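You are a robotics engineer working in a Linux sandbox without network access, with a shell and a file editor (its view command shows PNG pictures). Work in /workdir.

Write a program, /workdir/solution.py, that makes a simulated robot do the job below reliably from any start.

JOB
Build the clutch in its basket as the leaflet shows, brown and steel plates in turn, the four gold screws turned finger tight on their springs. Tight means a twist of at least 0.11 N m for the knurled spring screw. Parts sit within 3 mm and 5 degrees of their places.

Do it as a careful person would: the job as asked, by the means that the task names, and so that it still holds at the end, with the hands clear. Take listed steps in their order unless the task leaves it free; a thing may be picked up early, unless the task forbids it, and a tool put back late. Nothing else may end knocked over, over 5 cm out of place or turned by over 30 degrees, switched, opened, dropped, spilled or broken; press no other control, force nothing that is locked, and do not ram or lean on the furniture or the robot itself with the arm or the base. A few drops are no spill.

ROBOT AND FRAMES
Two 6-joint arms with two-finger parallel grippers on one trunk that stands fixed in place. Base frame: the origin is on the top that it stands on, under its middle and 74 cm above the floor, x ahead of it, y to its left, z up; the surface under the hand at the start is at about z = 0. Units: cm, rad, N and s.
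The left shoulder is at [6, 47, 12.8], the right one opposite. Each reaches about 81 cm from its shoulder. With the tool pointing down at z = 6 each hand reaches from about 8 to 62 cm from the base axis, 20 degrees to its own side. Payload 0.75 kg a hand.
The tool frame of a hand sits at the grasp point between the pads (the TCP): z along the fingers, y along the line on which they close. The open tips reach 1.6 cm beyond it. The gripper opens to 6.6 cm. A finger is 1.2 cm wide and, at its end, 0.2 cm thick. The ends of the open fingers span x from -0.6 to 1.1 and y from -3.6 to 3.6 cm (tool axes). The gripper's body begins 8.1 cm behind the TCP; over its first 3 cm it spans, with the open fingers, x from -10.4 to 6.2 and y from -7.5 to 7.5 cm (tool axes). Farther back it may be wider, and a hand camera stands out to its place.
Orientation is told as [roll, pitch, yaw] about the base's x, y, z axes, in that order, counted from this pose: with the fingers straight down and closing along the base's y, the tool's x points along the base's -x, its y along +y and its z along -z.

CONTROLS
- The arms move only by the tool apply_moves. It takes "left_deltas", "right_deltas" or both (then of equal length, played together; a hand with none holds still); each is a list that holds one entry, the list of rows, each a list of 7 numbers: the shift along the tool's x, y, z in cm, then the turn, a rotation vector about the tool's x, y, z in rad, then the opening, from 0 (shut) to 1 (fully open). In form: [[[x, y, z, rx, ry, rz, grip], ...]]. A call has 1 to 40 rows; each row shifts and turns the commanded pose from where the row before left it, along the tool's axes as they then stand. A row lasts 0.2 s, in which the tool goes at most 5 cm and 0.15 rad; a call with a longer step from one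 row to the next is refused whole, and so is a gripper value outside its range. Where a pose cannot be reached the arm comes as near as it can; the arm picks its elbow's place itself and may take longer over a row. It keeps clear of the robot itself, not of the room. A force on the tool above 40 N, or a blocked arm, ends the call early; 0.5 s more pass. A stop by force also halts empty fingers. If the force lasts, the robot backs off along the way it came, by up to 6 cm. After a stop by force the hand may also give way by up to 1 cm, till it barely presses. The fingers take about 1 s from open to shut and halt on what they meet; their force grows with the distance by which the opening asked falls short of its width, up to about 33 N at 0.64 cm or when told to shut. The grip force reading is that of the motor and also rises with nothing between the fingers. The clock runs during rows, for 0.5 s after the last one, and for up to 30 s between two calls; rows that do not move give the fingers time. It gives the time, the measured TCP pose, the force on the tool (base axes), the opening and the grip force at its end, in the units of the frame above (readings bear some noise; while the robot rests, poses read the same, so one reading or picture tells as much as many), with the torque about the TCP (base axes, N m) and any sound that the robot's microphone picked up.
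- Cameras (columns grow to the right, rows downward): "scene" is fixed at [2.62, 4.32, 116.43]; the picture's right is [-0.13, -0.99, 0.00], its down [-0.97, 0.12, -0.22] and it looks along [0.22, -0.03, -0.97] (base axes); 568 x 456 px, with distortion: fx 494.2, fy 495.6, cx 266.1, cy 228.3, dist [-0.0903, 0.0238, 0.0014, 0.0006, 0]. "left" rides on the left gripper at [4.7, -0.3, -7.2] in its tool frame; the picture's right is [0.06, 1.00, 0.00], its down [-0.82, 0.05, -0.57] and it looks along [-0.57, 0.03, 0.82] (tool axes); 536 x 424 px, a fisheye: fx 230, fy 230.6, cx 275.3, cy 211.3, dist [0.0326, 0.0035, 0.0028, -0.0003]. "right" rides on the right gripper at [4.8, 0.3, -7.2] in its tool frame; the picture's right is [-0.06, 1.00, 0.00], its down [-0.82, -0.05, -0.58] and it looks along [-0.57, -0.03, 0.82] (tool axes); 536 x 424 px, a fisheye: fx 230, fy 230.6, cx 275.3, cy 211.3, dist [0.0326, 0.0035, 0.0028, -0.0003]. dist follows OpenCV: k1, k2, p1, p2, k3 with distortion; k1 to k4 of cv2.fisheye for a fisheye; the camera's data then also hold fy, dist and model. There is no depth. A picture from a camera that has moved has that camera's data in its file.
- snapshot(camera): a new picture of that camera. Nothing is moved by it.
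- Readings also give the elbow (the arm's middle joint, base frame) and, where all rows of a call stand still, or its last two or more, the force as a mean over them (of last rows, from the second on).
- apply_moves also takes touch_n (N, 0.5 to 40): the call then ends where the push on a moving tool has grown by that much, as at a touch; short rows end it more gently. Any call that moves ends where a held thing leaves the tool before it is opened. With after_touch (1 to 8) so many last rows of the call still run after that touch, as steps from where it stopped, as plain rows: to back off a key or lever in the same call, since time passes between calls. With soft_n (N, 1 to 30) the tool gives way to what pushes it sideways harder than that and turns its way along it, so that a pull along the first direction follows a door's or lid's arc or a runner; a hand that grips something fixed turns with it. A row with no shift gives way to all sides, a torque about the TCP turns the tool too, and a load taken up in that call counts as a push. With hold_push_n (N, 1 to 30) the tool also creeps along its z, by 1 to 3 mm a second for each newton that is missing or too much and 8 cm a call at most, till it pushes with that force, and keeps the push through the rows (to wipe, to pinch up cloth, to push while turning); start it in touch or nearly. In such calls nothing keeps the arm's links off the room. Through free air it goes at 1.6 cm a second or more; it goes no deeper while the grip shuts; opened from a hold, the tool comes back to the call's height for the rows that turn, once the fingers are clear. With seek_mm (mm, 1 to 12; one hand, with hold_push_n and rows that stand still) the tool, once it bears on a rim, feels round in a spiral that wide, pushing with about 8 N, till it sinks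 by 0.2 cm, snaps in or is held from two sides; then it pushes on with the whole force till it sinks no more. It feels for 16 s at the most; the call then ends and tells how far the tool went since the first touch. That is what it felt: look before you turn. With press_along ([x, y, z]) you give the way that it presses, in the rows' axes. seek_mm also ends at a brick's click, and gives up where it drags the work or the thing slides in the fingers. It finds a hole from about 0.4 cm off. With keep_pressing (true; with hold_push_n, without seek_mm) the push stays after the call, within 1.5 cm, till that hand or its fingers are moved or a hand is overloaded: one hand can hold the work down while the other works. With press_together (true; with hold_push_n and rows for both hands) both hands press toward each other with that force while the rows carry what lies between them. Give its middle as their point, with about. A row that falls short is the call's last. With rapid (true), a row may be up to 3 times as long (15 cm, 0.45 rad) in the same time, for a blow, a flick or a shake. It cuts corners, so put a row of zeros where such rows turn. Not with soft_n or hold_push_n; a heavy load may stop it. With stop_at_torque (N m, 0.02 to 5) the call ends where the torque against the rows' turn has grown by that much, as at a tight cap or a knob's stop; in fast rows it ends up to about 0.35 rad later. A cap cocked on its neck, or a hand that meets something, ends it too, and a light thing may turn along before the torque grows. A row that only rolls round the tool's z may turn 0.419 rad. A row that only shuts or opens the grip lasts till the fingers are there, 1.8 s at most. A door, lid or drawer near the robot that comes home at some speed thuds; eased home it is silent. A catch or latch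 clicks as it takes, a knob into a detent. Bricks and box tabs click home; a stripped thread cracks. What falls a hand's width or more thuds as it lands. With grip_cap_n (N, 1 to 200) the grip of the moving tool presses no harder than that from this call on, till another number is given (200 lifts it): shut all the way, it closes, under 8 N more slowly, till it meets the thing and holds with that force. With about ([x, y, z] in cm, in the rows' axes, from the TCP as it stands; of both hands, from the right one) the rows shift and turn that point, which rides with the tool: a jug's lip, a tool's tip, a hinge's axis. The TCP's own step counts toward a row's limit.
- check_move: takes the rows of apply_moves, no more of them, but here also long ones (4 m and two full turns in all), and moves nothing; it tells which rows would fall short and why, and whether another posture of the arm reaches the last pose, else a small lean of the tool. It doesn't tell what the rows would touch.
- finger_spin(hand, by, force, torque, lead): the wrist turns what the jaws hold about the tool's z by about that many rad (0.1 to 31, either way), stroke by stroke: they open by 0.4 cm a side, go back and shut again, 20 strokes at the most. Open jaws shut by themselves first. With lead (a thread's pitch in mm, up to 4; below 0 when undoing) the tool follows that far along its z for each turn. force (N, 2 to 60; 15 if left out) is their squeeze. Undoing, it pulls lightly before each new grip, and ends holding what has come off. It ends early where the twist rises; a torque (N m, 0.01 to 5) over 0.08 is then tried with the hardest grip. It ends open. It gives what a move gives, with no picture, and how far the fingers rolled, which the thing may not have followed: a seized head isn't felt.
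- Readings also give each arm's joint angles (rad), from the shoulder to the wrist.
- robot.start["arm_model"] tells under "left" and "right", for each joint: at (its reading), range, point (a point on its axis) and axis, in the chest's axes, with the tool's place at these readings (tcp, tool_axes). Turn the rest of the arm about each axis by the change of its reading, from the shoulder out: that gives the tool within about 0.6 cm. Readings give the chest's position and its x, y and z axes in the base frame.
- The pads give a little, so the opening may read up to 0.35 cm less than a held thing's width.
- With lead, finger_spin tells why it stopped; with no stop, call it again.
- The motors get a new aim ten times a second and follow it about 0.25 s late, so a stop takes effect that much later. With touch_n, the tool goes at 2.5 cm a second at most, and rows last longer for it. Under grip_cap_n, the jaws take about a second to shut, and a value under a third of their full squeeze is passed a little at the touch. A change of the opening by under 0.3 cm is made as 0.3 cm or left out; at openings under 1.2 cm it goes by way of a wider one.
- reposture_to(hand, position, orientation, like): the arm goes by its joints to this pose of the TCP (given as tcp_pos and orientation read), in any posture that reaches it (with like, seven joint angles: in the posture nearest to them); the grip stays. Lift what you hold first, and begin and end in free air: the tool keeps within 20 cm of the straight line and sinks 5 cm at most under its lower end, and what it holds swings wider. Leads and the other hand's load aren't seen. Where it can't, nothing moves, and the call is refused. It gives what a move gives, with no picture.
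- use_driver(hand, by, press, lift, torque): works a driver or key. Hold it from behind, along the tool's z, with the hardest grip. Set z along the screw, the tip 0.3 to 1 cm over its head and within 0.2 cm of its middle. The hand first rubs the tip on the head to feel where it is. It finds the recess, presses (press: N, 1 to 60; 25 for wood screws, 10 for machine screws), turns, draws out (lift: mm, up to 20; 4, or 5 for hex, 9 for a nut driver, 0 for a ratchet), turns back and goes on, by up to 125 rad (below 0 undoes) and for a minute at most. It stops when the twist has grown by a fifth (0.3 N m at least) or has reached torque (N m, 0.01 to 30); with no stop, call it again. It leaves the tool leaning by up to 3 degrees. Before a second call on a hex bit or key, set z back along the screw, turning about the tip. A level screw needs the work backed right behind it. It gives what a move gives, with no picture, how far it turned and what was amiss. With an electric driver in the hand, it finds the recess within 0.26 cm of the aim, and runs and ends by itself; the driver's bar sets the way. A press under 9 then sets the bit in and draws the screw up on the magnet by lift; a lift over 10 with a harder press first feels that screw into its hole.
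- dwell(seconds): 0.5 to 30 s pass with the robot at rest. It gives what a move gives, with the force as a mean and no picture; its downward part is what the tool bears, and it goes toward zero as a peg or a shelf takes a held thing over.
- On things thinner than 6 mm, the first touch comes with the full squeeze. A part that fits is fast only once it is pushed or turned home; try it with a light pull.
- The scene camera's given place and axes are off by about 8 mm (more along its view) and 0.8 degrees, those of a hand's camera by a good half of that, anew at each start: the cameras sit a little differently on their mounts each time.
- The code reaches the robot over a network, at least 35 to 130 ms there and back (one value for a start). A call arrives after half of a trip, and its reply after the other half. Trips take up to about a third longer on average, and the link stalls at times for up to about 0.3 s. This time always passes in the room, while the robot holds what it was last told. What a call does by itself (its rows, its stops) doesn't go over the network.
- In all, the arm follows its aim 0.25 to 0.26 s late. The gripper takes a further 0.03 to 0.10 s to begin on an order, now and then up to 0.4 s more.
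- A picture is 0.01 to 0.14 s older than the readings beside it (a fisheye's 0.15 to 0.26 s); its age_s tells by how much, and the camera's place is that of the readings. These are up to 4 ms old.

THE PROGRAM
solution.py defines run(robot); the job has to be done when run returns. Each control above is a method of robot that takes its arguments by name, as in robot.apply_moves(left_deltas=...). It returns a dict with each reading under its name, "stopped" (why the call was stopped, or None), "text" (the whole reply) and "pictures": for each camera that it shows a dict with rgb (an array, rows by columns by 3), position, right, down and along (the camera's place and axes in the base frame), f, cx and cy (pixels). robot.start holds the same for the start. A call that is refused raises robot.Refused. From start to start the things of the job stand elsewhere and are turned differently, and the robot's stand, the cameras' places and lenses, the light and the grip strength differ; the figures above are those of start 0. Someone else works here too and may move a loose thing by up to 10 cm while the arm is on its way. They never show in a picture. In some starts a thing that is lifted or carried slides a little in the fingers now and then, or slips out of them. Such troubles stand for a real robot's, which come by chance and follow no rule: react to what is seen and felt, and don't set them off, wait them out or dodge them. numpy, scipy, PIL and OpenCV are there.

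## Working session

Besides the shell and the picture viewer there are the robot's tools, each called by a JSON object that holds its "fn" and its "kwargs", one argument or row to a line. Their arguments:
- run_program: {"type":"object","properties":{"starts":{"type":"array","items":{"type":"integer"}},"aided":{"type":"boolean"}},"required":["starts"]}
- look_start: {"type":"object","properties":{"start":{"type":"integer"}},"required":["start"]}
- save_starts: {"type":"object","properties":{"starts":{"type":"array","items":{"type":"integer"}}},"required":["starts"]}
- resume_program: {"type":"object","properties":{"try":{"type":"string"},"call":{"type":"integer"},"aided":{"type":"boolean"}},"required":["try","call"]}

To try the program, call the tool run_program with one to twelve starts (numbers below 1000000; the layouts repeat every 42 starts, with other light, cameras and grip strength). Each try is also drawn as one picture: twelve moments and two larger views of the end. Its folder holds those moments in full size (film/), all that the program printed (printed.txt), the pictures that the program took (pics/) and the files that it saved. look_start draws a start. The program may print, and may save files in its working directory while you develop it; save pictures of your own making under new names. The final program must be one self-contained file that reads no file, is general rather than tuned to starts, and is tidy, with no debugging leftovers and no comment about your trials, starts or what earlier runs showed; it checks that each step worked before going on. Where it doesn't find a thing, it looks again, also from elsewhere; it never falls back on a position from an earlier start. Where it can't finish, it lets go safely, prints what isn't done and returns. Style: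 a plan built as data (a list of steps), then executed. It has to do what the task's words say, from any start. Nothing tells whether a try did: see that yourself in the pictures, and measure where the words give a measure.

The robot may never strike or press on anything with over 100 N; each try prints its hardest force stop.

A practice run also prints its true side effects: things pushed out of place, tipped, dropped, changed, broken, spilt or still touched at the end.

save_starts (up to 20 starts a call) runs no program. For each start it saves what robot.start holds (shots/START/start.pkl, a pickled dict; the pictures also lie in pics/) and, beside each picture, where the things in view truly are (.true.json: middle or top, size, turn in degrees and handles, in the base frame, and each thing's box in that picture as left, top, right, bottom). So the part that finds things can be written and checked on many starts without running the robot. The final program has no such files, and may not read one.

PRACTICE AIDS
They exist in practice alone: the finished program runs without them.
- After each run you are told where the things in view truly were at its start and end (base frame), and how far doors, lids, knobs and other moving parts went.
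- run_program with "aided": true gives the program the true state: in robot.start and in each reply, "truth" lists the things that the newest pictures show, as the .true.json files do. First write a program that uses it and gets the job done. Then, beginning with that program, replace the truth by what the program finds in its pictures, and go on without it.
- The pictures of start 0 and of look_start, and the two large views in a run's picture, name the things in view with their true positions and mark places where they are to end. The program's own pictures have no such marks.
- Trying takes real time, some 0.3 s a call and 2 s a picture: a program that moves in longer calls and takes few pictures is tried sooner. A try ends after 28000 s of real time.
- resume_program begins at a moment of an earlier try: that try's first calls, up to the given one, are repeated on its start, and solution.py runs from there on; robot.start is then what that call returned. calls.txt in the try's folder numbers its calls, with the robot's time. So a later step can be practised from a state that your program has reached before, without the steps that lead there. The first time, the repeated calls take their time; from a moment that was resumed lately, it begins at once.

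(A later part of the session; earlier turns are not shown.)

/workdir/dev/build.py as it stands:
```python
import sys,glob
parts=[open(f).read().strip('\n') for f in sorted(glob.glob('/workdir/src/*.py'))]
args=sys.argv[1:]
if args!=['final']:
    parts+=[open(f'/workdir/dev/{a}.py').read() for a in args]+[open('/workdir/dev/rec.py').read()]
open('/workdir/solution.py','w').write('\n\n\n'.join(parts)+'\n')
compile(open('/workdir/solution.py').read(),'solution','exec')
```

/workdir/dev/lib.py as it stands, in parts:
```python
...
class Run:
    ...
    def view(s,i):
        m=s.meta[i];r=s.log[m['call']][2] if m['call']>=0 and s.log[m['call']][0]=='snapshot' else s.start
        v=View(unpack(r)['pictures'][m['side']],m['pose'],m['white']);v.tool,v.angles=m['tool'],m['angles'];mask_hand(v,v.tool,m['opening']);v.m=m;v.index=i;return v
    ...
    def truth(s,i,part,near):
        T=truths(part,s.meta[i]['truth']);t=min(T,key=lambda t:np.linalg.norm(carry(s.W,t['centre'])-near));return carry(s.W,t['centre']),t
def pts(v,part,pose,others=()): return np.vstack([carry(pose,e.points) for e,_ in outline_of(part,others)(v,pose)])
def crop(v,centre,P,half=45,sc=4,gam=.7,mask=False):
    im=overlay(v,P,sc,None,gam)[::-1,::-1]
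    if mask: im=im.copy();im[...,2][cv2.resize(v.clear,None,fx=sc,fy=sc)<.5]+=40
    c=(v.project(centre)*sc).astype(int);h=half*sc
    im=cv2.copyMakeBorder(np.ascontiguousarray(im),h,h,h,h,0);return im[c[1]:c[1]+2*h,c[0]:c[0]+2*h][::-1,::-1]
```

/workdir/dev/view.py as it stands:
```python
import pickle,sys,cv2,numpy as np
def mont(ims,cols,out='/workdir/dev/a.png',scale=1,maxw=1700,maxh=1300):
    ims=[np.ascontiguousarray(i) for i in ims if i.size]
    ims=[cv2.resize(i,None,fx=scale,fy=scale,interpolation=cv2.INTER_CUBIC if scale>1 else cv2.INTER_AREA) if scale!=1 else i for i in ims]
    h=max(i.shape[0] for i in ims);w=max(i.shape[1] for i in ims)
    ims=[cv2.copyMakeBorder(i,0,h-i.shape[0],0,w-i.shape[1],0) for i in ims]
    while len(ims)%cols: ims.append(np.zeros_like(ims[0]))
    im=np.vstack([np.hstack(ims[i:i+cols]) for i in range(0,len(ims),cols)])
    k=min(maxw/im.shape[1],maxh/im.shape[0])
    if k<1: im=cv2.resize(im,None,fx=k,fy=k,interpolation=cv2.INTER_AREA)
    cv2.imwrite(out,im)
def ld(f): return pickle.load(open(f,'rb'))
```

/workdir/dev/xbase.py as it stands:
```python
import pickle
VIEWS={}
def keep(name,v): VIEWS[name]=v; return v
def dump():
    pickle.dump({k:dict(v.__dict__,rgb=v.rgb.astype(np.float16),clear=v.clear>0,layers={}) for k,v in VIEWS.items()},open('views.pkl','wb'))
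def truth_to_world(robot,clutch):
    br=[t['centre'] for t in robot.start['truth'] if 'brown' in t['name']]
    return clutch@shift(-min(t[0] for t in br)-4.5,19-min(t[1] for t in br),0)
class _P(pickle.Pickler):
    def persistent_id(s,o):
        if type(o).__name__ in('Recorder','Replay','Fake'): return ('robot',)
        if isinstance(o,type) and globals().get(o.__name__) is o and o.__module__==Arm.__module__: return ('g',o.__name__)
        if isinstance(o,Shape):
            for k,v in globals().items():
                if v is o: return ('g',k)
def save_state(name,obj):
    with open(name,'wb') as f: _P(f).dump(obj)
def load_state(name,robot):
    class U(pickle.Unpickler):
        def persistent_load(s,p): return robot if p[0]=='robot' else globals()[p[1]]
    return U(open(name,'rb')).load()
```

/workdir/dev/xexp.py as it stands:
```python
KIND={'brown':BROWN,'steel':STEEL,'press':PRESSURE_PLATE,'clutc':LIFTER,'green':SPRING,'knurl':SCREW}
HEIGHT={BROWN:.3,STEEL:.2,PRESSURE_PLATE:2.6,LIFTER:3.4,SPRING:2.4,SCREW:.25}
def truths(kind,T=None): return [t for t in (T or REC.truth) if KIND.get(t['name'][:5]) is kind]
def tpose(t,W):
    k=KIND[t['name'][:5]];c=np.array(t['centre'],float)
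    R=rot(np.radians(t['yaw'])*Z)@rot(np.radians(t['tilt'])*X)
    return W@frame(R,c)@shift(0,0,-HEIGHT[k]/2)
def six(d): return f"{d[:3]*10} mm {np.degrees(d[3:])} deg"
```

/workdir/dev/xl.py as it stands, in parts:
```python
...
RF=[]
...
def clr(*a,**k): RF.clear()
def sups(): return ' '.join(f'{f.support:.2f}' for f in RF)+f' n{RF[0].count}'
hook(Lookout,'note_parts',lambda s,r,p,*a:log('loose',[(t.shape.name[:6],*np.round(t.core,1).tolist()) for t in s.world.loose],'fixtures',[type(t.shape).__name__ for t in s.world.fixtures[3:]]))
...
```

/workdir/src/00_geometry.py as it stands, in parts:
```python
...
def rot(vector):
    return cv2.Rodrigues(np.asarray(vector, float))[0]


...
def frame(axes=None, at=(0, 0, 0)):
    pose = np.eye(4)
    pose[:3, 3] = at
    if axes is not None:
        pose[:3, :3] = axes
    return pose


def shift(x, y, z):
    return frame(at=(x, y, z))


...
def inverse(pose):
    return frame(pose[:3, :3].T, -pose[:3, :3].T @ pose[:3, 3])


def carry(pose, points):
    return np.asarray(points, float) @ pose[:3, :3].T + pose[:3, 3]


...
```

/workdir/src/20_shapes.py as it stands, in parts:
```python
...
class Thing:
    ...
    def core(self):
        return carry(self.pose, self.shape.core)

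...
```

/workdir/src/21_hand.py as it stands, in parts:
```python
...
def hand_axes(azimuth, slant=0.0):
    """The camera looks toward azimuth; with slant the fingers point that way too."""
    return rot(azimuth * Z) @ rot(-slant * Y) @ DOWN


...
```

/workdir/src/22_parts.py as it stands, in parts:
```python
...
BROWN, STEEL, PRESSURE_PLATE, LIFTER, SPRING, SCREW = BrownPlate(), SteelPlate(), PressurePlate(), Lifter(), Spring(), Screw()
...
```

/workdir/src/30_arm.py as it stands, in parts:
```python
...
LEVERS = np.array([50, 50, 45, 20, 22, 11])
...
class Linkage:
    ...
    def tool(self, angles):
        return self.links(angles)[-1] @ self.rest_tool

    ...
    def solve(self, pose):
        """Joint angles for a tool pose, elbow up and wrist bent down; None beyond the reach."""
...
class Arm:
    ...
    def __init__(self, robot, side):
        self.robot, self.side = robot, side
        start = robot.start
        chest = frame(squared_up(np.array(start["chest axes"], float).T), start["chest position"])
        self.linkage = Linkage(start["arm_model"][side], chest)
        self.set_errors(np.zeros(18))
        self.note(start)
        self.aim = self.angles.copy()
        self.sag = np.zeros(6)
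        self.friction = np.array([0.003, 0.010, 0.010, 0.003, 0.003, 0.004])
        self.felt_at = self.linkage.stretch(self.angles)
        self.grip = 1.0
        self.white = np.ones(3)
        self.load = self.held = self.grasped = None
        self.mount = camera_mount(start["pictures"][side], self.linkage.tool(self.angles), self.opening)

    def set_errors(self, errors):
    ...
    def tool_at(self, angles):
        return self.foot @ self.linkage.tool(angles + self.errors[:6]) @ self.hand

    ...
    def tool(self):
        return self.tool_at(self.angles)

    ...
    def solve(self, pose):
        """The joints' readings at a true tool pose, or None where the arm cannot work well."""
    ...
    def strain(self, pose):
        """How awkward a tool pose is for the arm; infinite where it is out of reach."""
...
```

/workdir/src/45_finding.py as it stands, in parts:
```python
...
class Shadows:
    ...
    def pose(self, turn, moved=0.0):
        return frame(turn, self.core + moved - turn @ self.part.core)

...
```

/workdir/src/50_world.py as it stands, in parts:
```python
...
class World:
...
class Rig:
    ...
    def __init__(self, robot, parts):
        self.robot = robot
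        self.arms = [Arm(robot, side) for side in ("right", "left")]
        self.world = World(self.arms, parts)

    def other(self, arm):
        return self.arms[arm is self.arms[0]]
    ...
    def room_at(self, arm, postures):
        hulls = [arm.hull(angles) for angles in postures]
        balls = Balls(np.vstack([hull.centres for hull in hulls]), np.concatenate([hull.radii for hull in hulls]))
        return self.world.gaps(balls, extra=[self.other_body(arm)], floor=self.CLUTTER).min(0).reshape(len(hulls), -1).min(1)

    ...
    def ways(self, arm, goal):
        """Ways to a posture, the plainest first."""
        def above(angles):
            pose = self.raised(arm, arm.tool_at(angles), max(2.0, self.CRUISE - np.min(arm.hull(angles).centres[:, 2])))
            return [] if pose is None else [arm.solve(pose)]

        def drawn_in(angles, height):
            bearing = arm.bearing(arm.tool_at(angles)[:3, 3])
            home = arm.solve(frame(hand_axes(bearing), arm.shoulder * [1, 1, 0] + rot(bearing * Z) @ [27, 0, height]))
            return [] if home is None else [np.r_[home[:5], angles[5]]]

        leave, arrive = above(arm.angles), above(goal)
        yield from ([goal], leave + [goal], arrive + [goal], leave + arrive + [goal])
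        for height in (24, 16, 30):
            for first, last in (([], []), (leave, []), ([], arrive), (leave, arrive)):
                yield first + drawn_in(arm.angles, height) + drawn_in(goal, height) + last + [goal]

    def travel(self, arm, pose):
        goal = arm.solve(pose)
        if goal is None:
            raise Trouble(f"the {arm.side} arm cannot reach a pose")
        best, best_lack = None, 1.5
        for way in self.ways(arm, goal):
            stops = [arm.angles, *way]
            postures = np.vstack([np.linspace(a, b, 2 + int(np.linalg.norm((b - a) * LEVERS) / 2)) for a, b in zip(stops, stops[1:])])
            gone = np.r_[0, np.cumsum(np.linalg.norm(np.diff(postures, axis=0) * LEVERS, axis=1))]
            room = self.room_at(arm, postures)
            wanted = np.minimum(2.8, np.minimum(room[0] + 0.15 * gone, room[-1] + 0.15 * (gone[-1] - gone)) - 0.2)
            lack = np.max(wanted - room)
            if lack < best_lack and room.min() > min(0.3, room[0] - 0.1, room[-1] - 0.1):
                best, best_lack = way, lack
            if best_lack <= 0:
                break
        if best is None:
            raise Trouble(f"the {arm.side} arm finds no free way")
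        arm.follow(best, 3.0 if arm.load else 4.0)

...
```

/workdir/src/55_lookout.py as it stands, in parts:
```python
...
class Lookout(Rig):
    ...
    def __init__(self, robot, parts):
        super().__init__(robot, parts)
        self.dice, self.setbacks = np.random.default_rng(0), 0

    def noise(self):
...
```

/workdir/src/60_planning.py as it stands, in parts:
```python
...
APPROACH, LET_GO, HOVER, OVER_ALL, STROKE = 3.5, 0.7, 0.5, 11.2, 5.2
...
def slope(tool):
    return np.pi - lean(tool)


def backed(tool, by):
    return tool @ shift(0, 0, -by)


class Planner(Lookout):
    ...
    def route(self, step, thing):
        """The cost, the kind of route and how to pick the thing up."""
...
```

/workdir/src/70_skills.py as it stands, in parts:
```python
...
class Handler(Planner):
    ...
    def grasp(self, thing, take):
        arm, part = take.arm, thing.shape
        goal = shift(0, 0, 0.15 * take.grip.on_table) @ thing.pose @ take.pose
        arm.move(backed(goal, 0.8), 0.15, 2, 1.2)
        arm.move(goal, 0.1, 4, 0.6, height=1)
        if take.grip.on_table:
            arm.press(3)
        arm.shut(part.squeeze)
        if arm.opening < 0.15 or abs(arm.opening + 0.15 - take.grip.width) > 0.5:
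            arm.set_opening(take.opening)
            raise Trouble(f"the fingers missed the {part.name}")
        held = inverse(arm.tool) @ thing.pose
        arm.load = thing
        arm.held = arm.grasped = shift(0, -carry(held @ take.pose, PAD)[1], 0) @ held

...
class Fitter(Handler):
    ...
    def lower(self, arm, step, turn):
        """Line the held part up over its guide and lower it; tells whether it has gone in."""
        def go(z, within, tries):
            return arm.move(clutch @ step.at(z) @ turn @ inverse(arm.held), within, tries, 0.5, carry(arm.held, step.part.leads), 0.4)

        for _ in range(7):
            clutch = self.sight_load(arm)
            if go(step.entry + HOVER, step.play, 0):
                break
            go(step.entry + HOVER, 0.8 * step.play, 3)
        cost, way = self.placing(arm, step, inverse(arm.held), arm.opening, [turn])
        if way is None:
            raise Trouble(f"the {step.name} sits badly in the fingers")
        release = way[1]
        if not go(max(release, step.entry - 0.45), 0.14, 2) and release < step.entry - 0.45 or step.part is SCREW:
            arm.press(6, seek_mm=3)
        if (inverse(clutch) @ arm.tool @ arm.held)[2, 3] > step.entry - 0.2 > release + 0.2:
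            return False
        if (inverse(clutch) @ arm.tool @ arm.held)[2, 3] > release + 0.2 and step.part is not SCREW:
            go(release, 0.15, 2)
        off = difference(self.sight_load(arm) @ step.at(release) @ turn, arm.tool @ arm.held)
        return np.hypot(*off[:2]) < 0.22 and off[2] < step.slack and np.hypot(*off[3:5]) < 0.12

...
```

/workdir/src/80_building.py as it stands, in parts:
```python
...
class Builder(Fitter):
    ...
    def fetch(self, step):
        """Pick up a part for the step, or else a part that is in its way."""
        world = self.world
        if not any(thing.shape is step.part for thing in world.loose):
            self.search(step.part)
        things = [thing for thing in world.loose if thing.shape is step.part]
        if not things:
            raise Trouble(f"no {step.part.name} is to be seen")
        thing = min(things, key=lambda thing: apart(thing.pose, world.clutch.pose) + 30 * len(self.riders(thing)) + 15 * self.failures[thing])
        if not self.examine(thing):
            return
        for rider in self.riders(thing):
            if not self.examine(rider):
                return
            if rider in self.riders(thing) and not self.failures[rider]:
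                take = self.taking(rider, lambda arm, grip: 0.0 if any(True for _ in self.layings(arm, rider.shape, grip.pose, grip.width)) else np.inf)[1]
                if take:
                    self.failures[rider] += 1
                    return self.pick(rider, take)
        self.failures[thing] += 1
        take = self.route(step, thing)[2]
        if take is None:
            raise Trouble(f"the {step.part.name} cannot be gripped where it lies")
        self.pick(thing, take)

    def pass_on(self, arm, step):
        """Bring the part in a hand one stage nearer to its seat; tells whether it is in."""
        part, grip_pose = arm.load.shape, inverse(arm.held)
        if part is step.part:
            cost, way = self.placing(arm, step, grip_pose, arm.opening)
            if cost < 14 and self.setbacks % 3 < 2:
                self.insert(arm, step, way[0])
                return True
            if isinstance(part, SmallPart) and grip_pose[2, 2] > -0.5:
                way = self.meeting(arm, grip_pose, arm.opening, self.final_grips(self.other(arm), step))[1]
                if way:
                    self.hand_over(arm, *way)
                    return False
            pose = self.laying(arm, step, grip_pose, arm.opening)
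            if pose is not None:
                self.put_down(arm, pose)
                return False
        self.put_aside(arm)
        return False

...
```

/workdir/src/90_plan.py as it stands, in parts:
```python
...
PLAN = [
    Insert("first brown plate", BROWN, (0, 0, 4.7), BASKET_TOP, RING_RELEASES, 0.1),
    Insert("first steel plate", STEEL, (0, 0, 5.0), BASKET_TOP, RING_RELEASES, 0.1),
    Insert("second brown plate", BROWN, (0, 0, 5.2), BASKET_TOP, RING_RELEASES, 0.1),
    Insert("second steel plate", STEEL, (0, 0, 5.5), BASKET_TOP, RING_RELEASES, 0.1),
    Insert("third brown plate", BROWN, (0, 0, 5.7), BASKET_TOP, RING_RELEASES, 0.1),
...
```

```bash
cd /workdir; python - <<'E'
import re
def sub(f,a,b,n=1):
    s=open(f).read();assert s.count(a)>=1,(f,a);open(f,'w').write(s.replace(a,b) if n==0 else s.replace(a,b,n))
sub('src/50_world.py','''                yield first + drawn_in(arm.angles, height) + drawn_in(goal, height) + last + [goal]
''','''                yield first + drawn_in(arm.angles, height) + drawn_in(goal, height) + last + [goal]
        for count in range(240):
            via = arm.angles + (goal - arm.angles) * self.dice.random(6) + 0.25 * self.dice.normal(size=6)
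            if arm.strain(arm.tool_at(via)) < 6:
                yield leave * (count % 4 > 1) + [via] + arrive * (count % 2) + [goal]
''')
sub('src/50_world.py','''        for way in self.ways(arm, goal):
''','''        for count, way in enumerate(self.ways(arm, goal)):
''')
sub('src/50_world.py','''            if best_lack <= 0:
''','''            if best_lack <= 0.01 * count:
''')
sub('src/50_world.py','''        self.world = World(self.arms, parts)
''','''        self.world = World(self.arms, parts)
        self.dice = np.random.default_rng(0)
''')
sub('src/55_lookout.py','''        self.dice, self.setbacks = np.random.default_rng(0), 0
''','''        self.setbacks = 0
''')
E
cat > dev/sub.py <<'E'
def sub(f,a,b):
    f='/workdir/'+f;s=open(f).read();assert s.count(a)==1,(f,s.count(a),a);open(f,'w').write(s.replace(a,b))
E
cd dev; cat > t5.py <<'E'
from lib import *
R=Run('021')
class Fake: pass
B=load_state(R.dir+'/state09_920.pkl',Fake())
arm=B.arms[1];arm.angles=R.meta[249]['angles'];arm.opening=3.4;arm.grip=3.4/6.6
o=B.arms[0];o.angles=o.solve(frame(hand_axes(-.1), o.shoulder * [1, 1, 0] + rot(-.1 * Z) @ [20, 0, 24]))
th=[t for t in B.world.loose if t.shape is SPRING and abs(t.core[0]-9.1)<1][0]
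th.pose=R.meta[249]['located'][1]
c,k,take=B.route(PLAN[9],th);print(c,take.arm.side,slope(th.pose@take.pose))
goal=arm.solve(backed(th.pose@take.pose,APPROACH))
print(arm.angles,goal)
t0=time.time();best=9
for n,way in enumerate(B.ways(arm,goal)):
    stops=[arm.angles,*way]
    postures=np.vstack([np.linspace(a,b,2+int(np.linalg.norm((b-a)*LEVERS)/2)) for a,b in zip(stops,stops[1:])])
    gone=np.r_[0,np.cumsum(np.linalg.norm(np.diff(postures,axis=0)*LEVERS,axis=1))]
    room=B.room_at(arm,postures)
    wanted=np.minimum(2.8,np.minimum(room[0]+0.15*gone,room[-1]+0.15*(gone[-1]-gone))-0.2)
    lack=np.max(wanted-room)
    if lack<best or n<4: best=min(best,lack);print(n,len(way),'lack %.1f'%lack,np.round(room[::max(1,len(room)//15)],1),round(room[-1],1))
print(n,time.time()-t0)
E
python t5.py
```

```text
0.994114908405556 left 0.3036449381849722
[ 1.209  0.58   1.285  0.592  1.467 -1.997] [1.446 0.775 0.951 0.102 1.663 0.377]
0 1 lack 1.9 [4.8 4.3 4.  4.1 3.9 3.6 3.3 3.1 2.9 2.6 2.1 1.9 1.6 1.1 0.9 0.9 1.2 1.6 2.2] 2.2
1 2 lack 1.8 [4.8 4.8 4.8 4.8 4.8 4.3 4.  4.1 4.5 4.8 4.5 3.6 2.9 2.3 2.  1.7 1.2 1.  1.  1.2 1.6 2.2] 2.2
2 2 lack 1.7 [4.8 4.1 4.2 4.8 4.5 3.3 2.4 2.  1.3 1.1 1.4 2.2 2.2 2.2 2.2 2.2] 2.2
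3 3 lack 1.8 [4.8 4.8 4.8 4.1 4.2 4.9 4.  2.7 2.  1.4 1.  1.3 2.2 2.2 2.2 2.2 2.2] 2.2
17 3 lack 0.6 [4.8 5.3 5.4 5.2 4.7 4.6 5.  4.  5.1 6.  6.  6.  5.1 4.1 3.2 2.4 2.2 2.2 2.2 2.2] 2.2
55 2 lack -0.2 [4.8 5.4 6.  6.  6.  6.  6.  5.7 5.2 5.1 4.9 4.7 4.8 5.2 5.2 4.7 4.5 5.  4.7 5.1 5.9 5.9 5.1 4.4 3.6 2.9 2.2] 2.2
241 3.6320719718933105
```

```bash
cd /workdir/dev; python - <<'E'
from sub import sub
sub('src/80_building.py','''            if cost < 14 and self.setbacks % 3 < 2:
''','''            if cost < 10 + 4 * self.failures[arm.load] and arm.attempts < 2:
                arm.attempts += 1
''')
sub('src/70_skills.py','''        arm.load = thing
''','''        arm.load, arm.attempts = thing, 0
''')
sub('src/30_arm.py','''        self.load = self.held = self.grasped = None
        self.mount''','''        self.load = self.held = self.grasped = None
        self.attempts = 0
        self.mount''')
s=open('/workdir/src/70_skills.py').read()
s=s.replace('the {step.name}','the {step.part.name}')
open('/workdir/src/70_skills.py','w').write(s)
E
sed -i "s/^RESUME=.*/RESUME=('021_start0\/state07',19)/" xl.py; cd ..; python dev/build.py xbase xexp xl
```

```text
(no output)
```

{"fn": "resume_program", "kwargs": {
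  "try": "021_start0",
  "call": 353,
  "aided": true
}}

```text
start 0: the program ran to its end; ended at 1122 s after 321 calls; force stops 0; side effects: cl screw3 is still touched; picture: runs/022_start0/film.png
truly, at the start (base frame, cm): brown friction plate middle [28.5, 19.0, 1.5], turned -90.0 degrees; steel clutch plate middle [28.5, -19.0, 1.4], turned -90.0 degrees; brown friction plate middle [28.5, 35.0, 1.5], turned -90.0 degrees; steel clutch plate middle [28.5, -35.0, 1.4], turned -90.0 degrees; brown friction plate middle [44.5, 19.0, 1.5], turned -90.0 degrees; clutch lifter middle [48.3, -44.7, 1.7], turned -32.0 degrees; pressure plate middle [49.6, 39.3, 1.3], turned -138.0 degrees; green clutch spring middle [38.8, -31.9, 1.2], turned 77.0 degrees; green clutch spring middle [49.1, -0.3, 1.2], turned -78.0 degrees; green clutch spring middle [19.7, 3.3, 1.2], turned -141.0 degrees; green clutch spring middle [37.9, -20.7, 1.2], turned 1.0 degrees; knurled spring screw middle [44.5, 6.7, 1.2], turned 86.0 degrees; knurled spring screw middle [19.4, -16.8, 1.2], turned 103.0 degrees; knurled spring screw middle [27.2, -42.6, 1.2], turned 59.0 degrees; knurled spring screw middle [27.2, -9.6, 1.2], turned 61.0 degrees; leaflet middle [63.9, -9.9, 13.3], turned -88.0 degrees
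truly, at the end (base frame, cm): brown friction plate middle [33.0, 0.0, 4.8], turned 180.0 degrees; brown friction plate middle [33.0, 0.0, 5.8], turned -180.0 degrees; brown friction plate middle [33.0, 0.0, 5.3], turned -180.0 degrees; pressure plate middle [33.0, 0.0, 7.3], turned 180.0 degrees; green clutch spring middle [34.9, -1.9, 8.1], turned 165.0 degrees; green clutch spring middle [31.1, 1.9, 8.1], turned -93.0 degrees; green clutch spring middle [34.9, 1.9, 8.1], turned -169.0 degrees; green clutch spring middle [31.0, -1.9, 8.1], turned 13.0 degrees; knurled spring screw middle [44.5, 6.7, 1.2], turned 86.0 degrees; knurled spring screw middle [19.4, -16.8, 1.2], turned 103.0 degrees; knurled spring screw middle [27.2, -42.6, 1.2], turned 59.0 degrees; knurled spring screw middle [26.1, 49.1, 21.7], turned -39.0 degrees
screw 1: the screw does not go in
screw 1: the left arm fell short of its aim
screw 1: there is no place for the screw
screw 1: there is no place for the screw
screw 1: there is no place for the screw
screw 1: there is no place for the screw
screw 1: there is no place for the screw
screw 1: there is no place for the screw
screw 1: there is no place for the screw
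STOP gave up on screw 1
clearing the left hand: there is no place for the screw
t 1121.8
calls 321 pics 82 cpu 18
```

```bash
cd /workdir; python - <<'E'
s=open('dev/xl.py').read()
s=s.replace("def sups(): return ' '.join(f'{f.support:.2f}' for f in RF)+f' n{RF[0].count}'","def sups(): return (' '.join(f'{f.support:.2f}' for f in RF) if len(RF)<9 else f'[{len(RF)}] max {max(f.support for f in RF):.2f}')+f' n{RF[0].count}'")
open('dev/xl.py','w').write(s)
E
sed -E 's/( [01]\.[0-9]{2}){9,}/ ../' runs/022_start0/log.txt | cut -c1-170 | grep -v "^\S* \S*  clutch.*xx" | awk '/===== spring 2/{f=1} /===== screw 1/{f=0} !f' | head -120
```

```text
[0 v-1] ===== spring 1 t 0 cpu 1
[4 v1] locate spring [18.7  3.2  1.3] score 0.90 truth err [-0.6 -0.3  1.1] tilt 0/0 yaw -141
[4 v1] route 0.2 direct
[4 v1] PICK spring left [18.7  3.2  1.3] slope 0.13 upper True table False open 3.3
[7 v2] spot (0.1 -0.8 -1.2 mm|0.5 -0.0 0.0) 0.93 n56 truth err [-0.4 -1.3 -0.1] tilt 0/0 yaw -141
[13 v2] grasp left w 1.63 of 1.7 miss (0.4 0.7 -0.2 mm|-0.3 0.4 0.1)
[15 v3] hold (-0.7 -0.0 0.2 mm|0.5 0.6 -0.0) w .. n56 truth err [-0.1 -2.   0. ] tilt 1/1 yaw -141
[15 v3] INSERT left slope 0.10
[17 v4] hold (-0.3 -0.0 -1.8 mm|-0.2 -0.1 0.0) w .. n56 truth err [-0.6 -0.8 -0.5] tilt 0/1 yaw -169
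[17 v4]  clutch (-0.4 -0.3 -0.2 mm|0.0 0.1 -0.1) 0.95 n197 part at (0.9 -2.5 114.7 mm|-0.5 -0.0 -0.0)
[21 v5] hold (-0.1 0.0 0.2 mm|0.0 -0.0 -0.0) w .. n54 truth err [-0.  -0.7 -0.3] tilt 1/0 yaw -169
[21 v5]  clutch (-0.3 -0.2 -0.3 mm|0.1 0.1 -0.1) 0.93 n170 part at (-1.1 -0.0 93.0 mm|-0.1 -0.3 -0.1)
[25 v6] hold (0.1 -0.0 -0.1 mm|-0.1 -0.3 0.0) w .. n55 truth err [-0.4 -1.5  0.1] tilt 1/1 yaw -168
[25 v6]  clutch (-0.2 -0.3 -0.3 mm|0.1 0.1 -0.1) 0.95 n173 part at (-0.6 0.6 94.4 mm|0.2 -0.8 0.2)
[29 v7] hold (-0.2 -0.0 0.2 mm|-0.1 0.8 0.0) w .. n56 truth err [-0.2 -0.7 -0.5] tilt 1/2 yaw -169
[29 v7]  clutch (-0.5 -0.2 -0.4 mm|0.1 0.0 0.0) 0.92 n182 part at (0.6 -0.4 95.9 mm|-0.9 -1.4 0.0)
[33 v8] hold (-0.1 0.1 0.0 mm|0.3 -0.2 -0.0) w .. n56 truth err [-0.1 -0.7 -0.1] tilt 1/1 yaw -169
[33 v8]  clutch (-0.3 -0.2 -0.4 mm|0.1 0.1 -0.0) 0.92 n168 part at (-3.4 0.1 96.3 mm|0.6 -0.2 -0.1)
[37 v9] hold (0.4 -0.1 -0.5 mm|-0.3 -0.9 0.0) w .. n56 truth err [-0.2 -0.7 -0.6] tilt 1/1 yaw -168
[37 v9]  clutch (-0.1 0.0 -0.3 mm|0.1 0.1 -0.1) 0.92 n176 part at (0.1 -0.4 93.7 mm|1.4 -0.3 0.2)
[41 v10] hold (-0.1 0.0 0.2 mm|0.2 0.3 -0.0) w .. n56 truth err [-0.1 -1.8 -0.2] tilt 2/1 yaw -168
[41 v10]  clutch (-0.4 -0.5 -0.3 mm|0.0 0.1 -0.1) 0.91 n168 part at (-1.7 1.3 94.2 mm|1.5 -0.3 0.1)
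[44 v10] lowered False
[46 v11] hold (-0.1 0.1 0.4 mm|0.5 1.2 -0.0) w .. n53 truth err [ 0.2 -0.5 -0.5] tilt 1/1 yaw -168
[46 v11]  clutch (-0.3 -0.0 -0.2 mm|0.1 0.1 -0.1) 0.94 n174 part at (-2.6 1.5 100.7 mm|0.6 -0.8 -0.2)
[49 v12] hold (0.1 -0.0 -0.2 mm|0.0 -0.1 -0.0) w .. n53 truth err [-0.3 -1.3 -0.5] tilt 1/1 yaw -168
[49 v12]  clutch (-0.2 -0.0 -0.2 mm|0.1 0.1 -0.1) 0.93 n174 part at (-0.0 -0.2 94.7 mm|0.7 -0.8 0.0)
[53 v13] hold (-0.1 0.0 0.2 mm|-1.1 -2.2 0.2) w .. n55 truth err [-0.5 -1.  -0.7] tilt 2/3 yaw -168
[53 v13]  clutch (-0.1 -0.2 -0.4 mm|0.1 0.2 -0.1) 0.90 n154 part at (0.3 0.0 73.8 mm|2.2 1.6 0.1)
[53 v13] lowered True
[58 v14]  clutch (-0.4 -0.2 -0.4 mm|0.0 0.0 0.0) 0.89 n279
[58 v14] settled (-0.1 0.0 0.6 mm|-0.9 -0.5 -0.0) 1.00 1.00 1.00 0.69 0.41 0.38 0.41 n44 truth err [ 0.  -0.7  0.1] tilt 0/1 yaw -166
[153 v39] ===== screw 1 t 815.3 cpu 7
[157 v41] locate screw [26.3 -9.7  0.9] score 0.89 truth err [0.7 0.2 1.5] tilt 180/179 yaw 61
[157 v41] route 8.3 hand_to_hand
[157 v41] PICK screw right [26.3 -9.7  0.9] slope 0.01 upper False table False open 2.2
[160 v42] spot (-0.3 0.3 -0.0 mm|-0.2 -0.1 0.0) 0.70 n107 truth err [ 0.8 -0.2  1.5] tilt 180/179 yaw 61
[167 v42] grasp right w 0.37 of 0.58 miss (0.9 -0.3 -0.0 mm|-0.2 1.0 0.1)
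[169 v43] hold (1.0 0.1 -1.1 mm|-0.1 -0.9 -0.1) w .. n65 truth err [ 1.   0.2 -0.4] tilt 179/179 yaw 61
[169 v43] HAND OVER at [20. 10. 24.] axis [-0.7  0.7  0. ]
[171 v44] hold (-0.7 -0.5 0.8 mm|-0.4 0.8 0.2) w .. n61 truth err [-1.1 -1.2  1.7] tilt 90/91 yaw 46
[175 v45] spot (1.8 -0.3 -2.3 mm|-0.9 1.1 -0.0) 0.85 n78 truth err [ 0.9 -1.5  1. ] tilt 90/92 yaw 46
[177 v46] spot (-0.1 -0.3 0.3 mm|-0.7 0.6 -0.0) 0.90 n79 truth err [ 0.6 -1.3  1.3] tilt 90/93 yaw 46
[181 v46] grasp left w 1.45 of 1.62 miss (-0.2 -0.4 0.2 mm|-0.4 -0.2 -0.1)
[186 v47] hold (2.0 -0.4 -1.9 mm|-0.1 3.7 0.1) w .. n70 truth err [ 1.7 -1.6 -1. ] tilt 90/90 yaw 45
[186 v47] INSERT left slope 0.06
[188 v48] hold (0.7 0.1 -1.5 mm|0.1 -0.1 -0.1) w .. n70 truth err [ 1.9 -3.1 -2.8] tilt 1/1 yaw -113
[188 v48]  clutch (-0.4 -0.0 -0.5 mm|0.0 0.2 -0.0) 0.89 n223 part at (-0.1 2.1 123.5 mm|0.4 0.5 0.0)
[192 v49] hold (-0.0 0.1 -0.0 mm|0.1 0.3 -0.0) w .. n69 truth err [ 1.6 -2.6 -3.3] tilt 1/0 yaw -113
[192 v49]  clutch (-0.2 -0.1 -0.4 mm|0.1 0.1 -0.0) 0.92 n180 part at (0.1 -1.5 104.9 mm|-0.0 -0.5 -0.2)
[196 v50] hold (-0.0 0.0 0.1 mm|0.0 0.1 -0.0) w .. n70 truth err [ 1.2 -2.7 -3.6] tilt 1/0 yaw -113
[196 v50]  clutch (-0.4 0.0 -0.4 mm|0.0 0.2 -0.0) 0.90 n180 part at (-0.7 -1.3 105.5 mm|0.2 -0.3 -0.1)
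[200 v51] hold (0.0 -0.0 0.1 mm|-0.1 -0.1 0.0) w .. n70 truth err [ 1.5 -2.5 -3.5] tilt 1/0 yaw -113
[200 v51]  clutch (-0.5 0.1 -0.3 mm|0.0 0.2 -0.0) 0.92 n179 part at (-1.0 -1.2 106.7 mm|0.1 -0.2 0.1)
[204 v52] hold (0.0 0.0 -0.1 mm|0.2 0.0 -0.0) w .. n70 truth err [ 1.8 -2.5 -3.4] tilt 1/0 yaw -113
[204 v52]  clutch (-0.4 -0.1 -0.3 mm|-0.0 0.1 0.0) 0.91 n187 part at (-0.4 -0.4 106.7 mm|0.4 -0.3 -0.1)
[206 v52] press (-4.2 1.0 4.4 mm|0.2 -0.2 0.3) t: 917.8 left_tcp_pos: [34.74, 0.89, 11.9] left_orientation: [0.005, -0.089, -1.075] left_force: [6.4, -10.1, 6.9] left_mea
[207 v53] hold (-0.4 -0.0 1.3 mm|0.5 1.2 0.0) w .. n71 truth err [ 1.8 -2.5 -3.5] tilt 0/1 yaw -105
[207 v53]  clutch (-0.1 -0.2 -0.3 mm|-0.0 0.1 0.0) 0.91 n163 part at (1.2 2.7 95.6 mm|0.9 -0.5 -0.3)
[207 v53] lowered False
[209 v54] hold (0.3 0.1 -1.0 mm|-0.7 -0.1 -0.1) w .. n71 truth err [ 1.5 -2.6 -3.4] tilt 0/1 yaw -105
[209 v54]  clutch (-0.3 -0.1 -0.3 mm|0.1 0.2 -0.0) 0.88 n205 part at (1.4 2.5 109.7 mm|0.7 -1.2 -0.4)
[213 v55] hold (-0.0 -0.0 0.1 mm|0.5 0.4 -0.0) w .. n71 truth err [ 1.5 -2.8 -3.1] tilt 1/1 yaw -105
[213 v55]  clutch (-0.3 -0.2 -0.3 mm|-0.0 0.2 -0.1) 0.90 n184 part at (0.0 -0.7 106.0 mm|0.1 -0.5 0.0)
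[215 v56] hold (-1.7 0.3 2.1 mm|-1.6 -5.5 0.1) w .. n70 truth err [-0.5 -1.1 -1.2] tilt 1/5 yaw -105
[215 v56]  clutch (-0.4 -0.0 -0.4 mm|0.0 0.2 0.0) 0.90 n182 part at (-0.9 -2.5 108.0 mm|-5.2 0.8 0.1)
[219 v57] hold (-0.1 0.1 0.5 mm|-0.7 0.6 0.0) w .. n69 truth err [ 0.2 -1.1 -0.9] tilt 4/1 yaw -105
[219 v57]  clutch (-0.0 -0.3 -0.4 mm|-0.1 0.1 0.1) 0.89 n164 part at (-0.4 -1.4 105.3 mm|-0.3 -0.9 -0.2)
[223 v58] hold (0.1 0.0 -0.1 mm|0.0 -0.9 0.0) w .. n69 truth err [-0.  -1.  -0.8] tilt 5/1 yaw -105
[223 v58]  clutch (0.0 -0.1 -0.3 mm|0.0 0.0 0.1) 0.89 n167 part at (-1.7 -1.2 106.3 mm|-0.8 -0.2 -0.1)
[227 v59] hold (-0.3 -0.0 0.3 mm|0.3 0.1 -0.1) w .. n69 truth err [-0.9 -0.5 -0.7] tilt 6/1 yaw -105
[227 v59]  clutch (-0.2 -0.3 0.0 mm|-0.1 0.1 0.0) 0.90 n190 part at (0.7 1.6 107.1 mm|0.4 -0.6 -0.1)
[231 v60] hold (0.1 -0.0 -0.2 mm|0.0 0.1 0.0) w .. n69 truth err [ 0.3 -0.9 -0.4] tilt 5/0 yaw -105
[231 v60]  clutch (-0.1 0.0 -0.3 mm|0.1 0.1 0.0) 0.89 n173 part at (-0.2 0.0 106.7 mm|0.0 -0.5 -0.0)
[233 v60] press (-0.2 0.1 3.0 mm|0.3 -0.2 -0.5) t: 961.7 left_tcp_pos: [34.63, 0.98, 11.97] left_orientation: [0.032, -0.157, -1.066] left_force: [-1.3, 5.8, 12.0] left_m
[234 v61] hold (2.0 -0.3 -1.3 mm|0.5 1.5 0.1) w .. n69 truth err [ 1.7 -2.5 -3. ] tilt 0/1 yaw -105
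[234 v61]  clutch (-0.1 -0.1 -0.6 mm|0.0 0.0 0.2) 0.93 n154 part at (1.3 2.8 96.3 mm|1.0 -0.9 0.3)
[234 v61] lowered False
[236 v62] hold (0.3 -0.1 -0.7 mm|0.7 0.6 0.0) w .. n70 truth err [ 2.2 -3.3 -3. ] tilt 0/1 yaw -105
[236 v62]  clutch (-0.1 -0.1 -0.0 mm|-0.0 0.1 0.1) 0.89 n181 part at (4.5 2.8 100.8 mm|1.2 -0.3 0.3)
[240 v63] hold (0.0 0.0 -0.2 mm|0.2 0.3 -0.1) w .. n70 truth err [ 2.3 -2.7 -4. ] tilt 1/1 yaw -105
[240 v63]  clutch (0.0 -0.1 -0.3 mm|0.0 0.1 0.0) 0.87 n183 part at (0.9 -0.5 107.0 mm|1.1 1.0 -0.2)
[243 v64] hold (-0.1 -0.0 0.1 mm|-0.2 0.3 0.1) w .. n70 truth err [ 1.9 -3.  -3.1] tilt 1/0 yaw -105
[243 v64]  clutch (-0.1 -0.2 -0.2 mm|-0.0 0.1 -0.0) 0.85 n184 part at (-0.1 -0.3 105.9 mm|-0.0 -0.3 0.0)
[245 v64] press (-2.0 0.1 4.4 mm|-0.3 0.4 -0.6) t: 990.4 left_tcp_pos: [34.65, 0.97, 11.88] left_orientation: [0.021, -0.103, -1.064] left_force: [-10.8, 21.3, 10.1] left
[246 v65] hold (0.3 0.1 0.6 mm|-0.2 1.1 -0.0) w .. n69 truth err [ 1.6 -2.6 -3.6] tilt 0/1 yaw -105
[246 v65]  clutch (-0.3 -0.2 -0.6 mm|0.0 0.1 0.0) 0.87 n159 part at (1.2 2.6 95.8 mm|0.3 -0.5 0.5)
[246 v65] lowered False
[247 v65] TROUBLE the screw does not go in in ['carry_out', 'advance', 'pass_on', 'g', 'insert'] .. n69
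[250 v65] INSERT left slope 0.06
[252 v66] hold (-0.2 0.1 0.1 mm|0.8 0.4 -0.2) w .. n69 truth err [ 0.5 -3.3 -3. ] tilt 1/1 yaw -120
[252 v66]  clutch (-0.2 -0.1 -0.4 mm|0.1 0.1 -0.0) 0.92 n207 part at (5.4 -1.0 121.2 mm|0.7 0.4 -0.0)
[256 v67] hold (-0.1 0.1 0.1 mm|-0.2 1.1 -0.0) w .. n69 truth err [ 1.2 -2.7 -3.1] tilt 0/1 yaw -120
[256 v67]  clutch (-0.1 -0.2 -0.3 mm|0.1 0.1 0.0) 0.86 n174 part at (0.2 0.3 109.0 mm|0.7 0.0 -0.2)
[260 v68] hold (0.1 -0.0 -0.2 mm|-0.0 -0.3 0.0) w .. n69 truth err [ 0.8 -2.4 -3.2] tilt 1/0 yaw -120
[260 v68]  clutch (-0.4 0.1 -0.0 mm|0.0 0.2 -0.0) 0.85 n168 part at (-0.2 0.9 108.7 mm|-0.2 0.5 0.3)
[264 v69] hold (-0.2 0.1 0.4 mm|-0.3 -0.3 -0.1) w .. n69 truth err [ 0.2 -3.1 -3.2] tilt 1/1 yaw -120
[264 v69]  clutch (-0.3 -0.1 -0.3 mm|0.1 0.2 -0.0) 0.87 n179 part at (0.5 3.4 109.9 mm|-0.3 0.2 -0.2)
[268 v70] hold (0.1 -0.0 -0.1 mm|-0.1 -0.2 0.1) w .. n69 truth err [ 0.9 -2.4 -2.9] tilt 0/0 yaw -120
[268 v70]  clutch (-0.0 -0.2 -0.2 mm|0.1 0.2 0.0) 0.91 n169 part at (0.4 1.2 106.1 mm|-0.1 -0.0 0.1)
[272 v71] hold (0.0 0.0 -0.1 mm|0.7 0.7 -0.1) w .. n69 truth err [ 1.1 -2.6 -3. ] tilt 1/0 yaw -120
[272 v71]  clutch (0.0 -0.2 -0.3 mm|0.0 0.2 0.0) 0.88 n167 part at (-0.2 -0.7 107.2 mm|0.5 0.4 -0.0)
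[275 v72] hold (-0.1 -0.0 0.2 mm|-0.2 -0.3 0.0) w .. n69 truth err [ 1.1 -3.3 -2.8] tilt 1/0 yaw -120
[275 v72]  clutch (-0.4 -0.3 -0.3 mm|0.0 0.2 -0.0) 0.88 n168 part at (-0.0 0.0 107.2 mm|0.3 0.2 -0.1)
[278 v72] press (-2.5 0.3 2.9 mm|0.3 0.2 0.2) t: 1036.2 left_tcp_pos: [34.61, 0.96, 11.83] left_orientation: [0.019, -0.054, -1.333] left_force: [7.1, -13.2, 6.9] left_me
[279 v73] hold (0.6 -0.0 -0.1 mm|0.1 1.8 0.1) w .. n69 truth err [ 0.6 -2.7 -3.2] tilt 0/1 yaw -119
[279 v73]  clutch (-0.5 -0.4 -0.4 mm|-0.1 0.2 -0.0) 0.91 n156 part at (1.2 2.3 96.0 mm|0.5 -0.5 -0.1)
[279 v73] lowered False
[281 v74] hold (-0.1 0.0 0.0 mm|0.8 0.5 0.0) w .. n69 truth err [ 1.2 -2.5 -2.3] tilt 0/1 yaw -120
[281 v74]  clutch (-0.4 -0.2 0.1 mm|0.0 0.2 -0.0) 0.84 n171 part at (0.8 1.1 107.4 mm|0.9 0.0 -0.1)
[284 v75] hold (0.1 -0.0 -0.1 mm|-0.2 -0.4 -0.0) w .. n68 truth err [ 0.6 -3.1 -2.9] tilt 1/0 yaw -120
[284 v75]  clutch (-0.3 -0.3 -0.3 mm|0.0 0.1 -0.0) 0.86 n162 part at (0.0 -0.4 106.2 mm|-0.1 0.3 -0.0)
[286 v75] press (-2.0 -0.5 3.3 mm|0.4 -0.9 1.7) t: 1060.3 left_tcp_pos: [34.66, 0.86, 11.82] left_orientation: [0.01, -0.047, -1.361] left_force: [3.3, -12.7, 11.1] left_
[287 v76] hold (-1.1 -0.0 -0.1 mm|0.2 -0.1 0.0) w .. n69 truth err [ 0.7 -2.5 -3.4] tilt 0/0 yaw -122
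[287 v76]  clutch (-0.4 -0.2 -0.3 mm|0.0 0.2 -0.0) 0.92 n152 part at (1.2 2.2 95.7 mm|0.3 -0.1 -1.7)
[287 v76] lowered False
[289 v77] hold (0.1 -0.0 -0.3 mm|0.1 3.0 -0.1) w .. n68 truth err [ 0.3 -2.1 -2.8] tilt 2/2 yaw -121
[289 v77]  clutch (-0.4 0.2 -0.0 mm|0.0 0.1 0.0) 0.89 n142 part at (-4.3 0.4 99.0 mm|1.8 -1.3 -1.1)
[293 v78] hold (-0.2 0.0 0.5 mm|-0.2 0.8 0.0) w .. n69 truth err [ 0.7 -2.2 -2.7] tilt 1/1 yaw -120
[293 v78]  clutch (-0.7 -0.2 -0.6 mm|0.0 0.2 0.0) 0.89 n167 part at (0.1 1.4 108.8 mm|0.7 -0.6 0.3)
```

```bash
cd /workdir/dev; cat t4.py; cat > t5.py <<'E'
from lib import *
R=Run('022')
ims=[]
for i in (47,49,58):
    v=R.view(i);held=R.meta[i+1]['held'];P=v.tool@held
    c,t=R.truth(i,SCREW,P[:3,3])
    T=frame(P[:3,:3] if i==47 else None,c)@shift(0,0,-.125)
    print(i,t,held[:3,3],(inverse(v.tool)@T)[:3,3])
    ims+=[crop(v,carry(P,(0,0,.3)),[pts(v,SCREW,P)],36,7),crop(v,carry(P,(0,0,.3)),[np.zeros((0,3)),pts(v,SCREW,T)],36,7)]
cv2.imwrite('a.png',np.vstack([np.hstack(ims[0::2]),np.hstack(ims[1::2])]))
E
python t5.py
```

```text
from lib import *
R=Run(sys.argv[1]);ims=[];anchor=None;last=None
SIG=[.12,.04,.1,.03,.06,.03]
for i in eval(sys.argv[2]):
    m=R.meta[i]
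    if not m['load'] or not m.get('fits'): continue
    p=NAMED[m['load']];v=R.view(i)
    if not R.meta[i-1]['load'] or R.meta[i-1]['side']!=m['side'] or anchor is None: anchor=m['held'];print('--',p.name)
    t0=time.time();f=fit_held(v,p,anchor,*eval(sys.argv[3]));dt=time.time()-t0
    pose=(R.clutch@inverse(m['clutch']) if 'clutch' in m else np.eye(4))@f.pose;mid=carry(pose,HEIGHT[p]/2*Z);c,t=R.truth(i,p,mid)
    d=difference(frame(at=PAD),inverse(v.tool)@f.pose@inverse(anchor)@frame(at=PAD))
    print(i,'sup %.2f n%d'%(f.support,f.count),'from anchor',np.round(d[:3]*10,1),np.round(np.degrees(d[3:]),1),'err(tool)',np.round((mid-c)@v.tool[:3,:3]*10,1),'tilt',t['tilt'],round(np.degrees(lean(pose))),'%.2fs'%dt)
    ims.append(crop(v,carry(f.pose,p.core),[pts(v,p,f.pose)],36,4,.6))
mont(ims[::max(1,len(ims)//12)][:12],6)
47 {'name': 'knurled spring screw', 'centre': [21.2, 10.1, 24.2], 'size': [1.9, 1.9, 2.4], 'yaw': 45.0, 'tilt': 90, 'foot_top_z': [23.2, 25.3]} [0.181 0.031 2.218] [ 0.257 -0.013  1.979]
49 {'name': 'knurled spring screw', 'centre': [34.6, 2.2, 10.9], 'size': [1.9, 1.9, 2.4], 'yaw': -113.0, 'tilt': 1, 'foot_top_z': [9.7, 12.2]} [0.112 0.018 2.369] [0.396 0.001 2.024]
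58 {'name': 'knurled spring screw', 'centre': [34.9, 2.2, 10.8], 'size': [1.9, 1.9, 2.4], 'yaw': -105.0, 'tilt': 5, 'foot_top_z': [9.5, 12.1]} [ 0.355 -0.054  2.078] [0.429 0.002 1.991]
```

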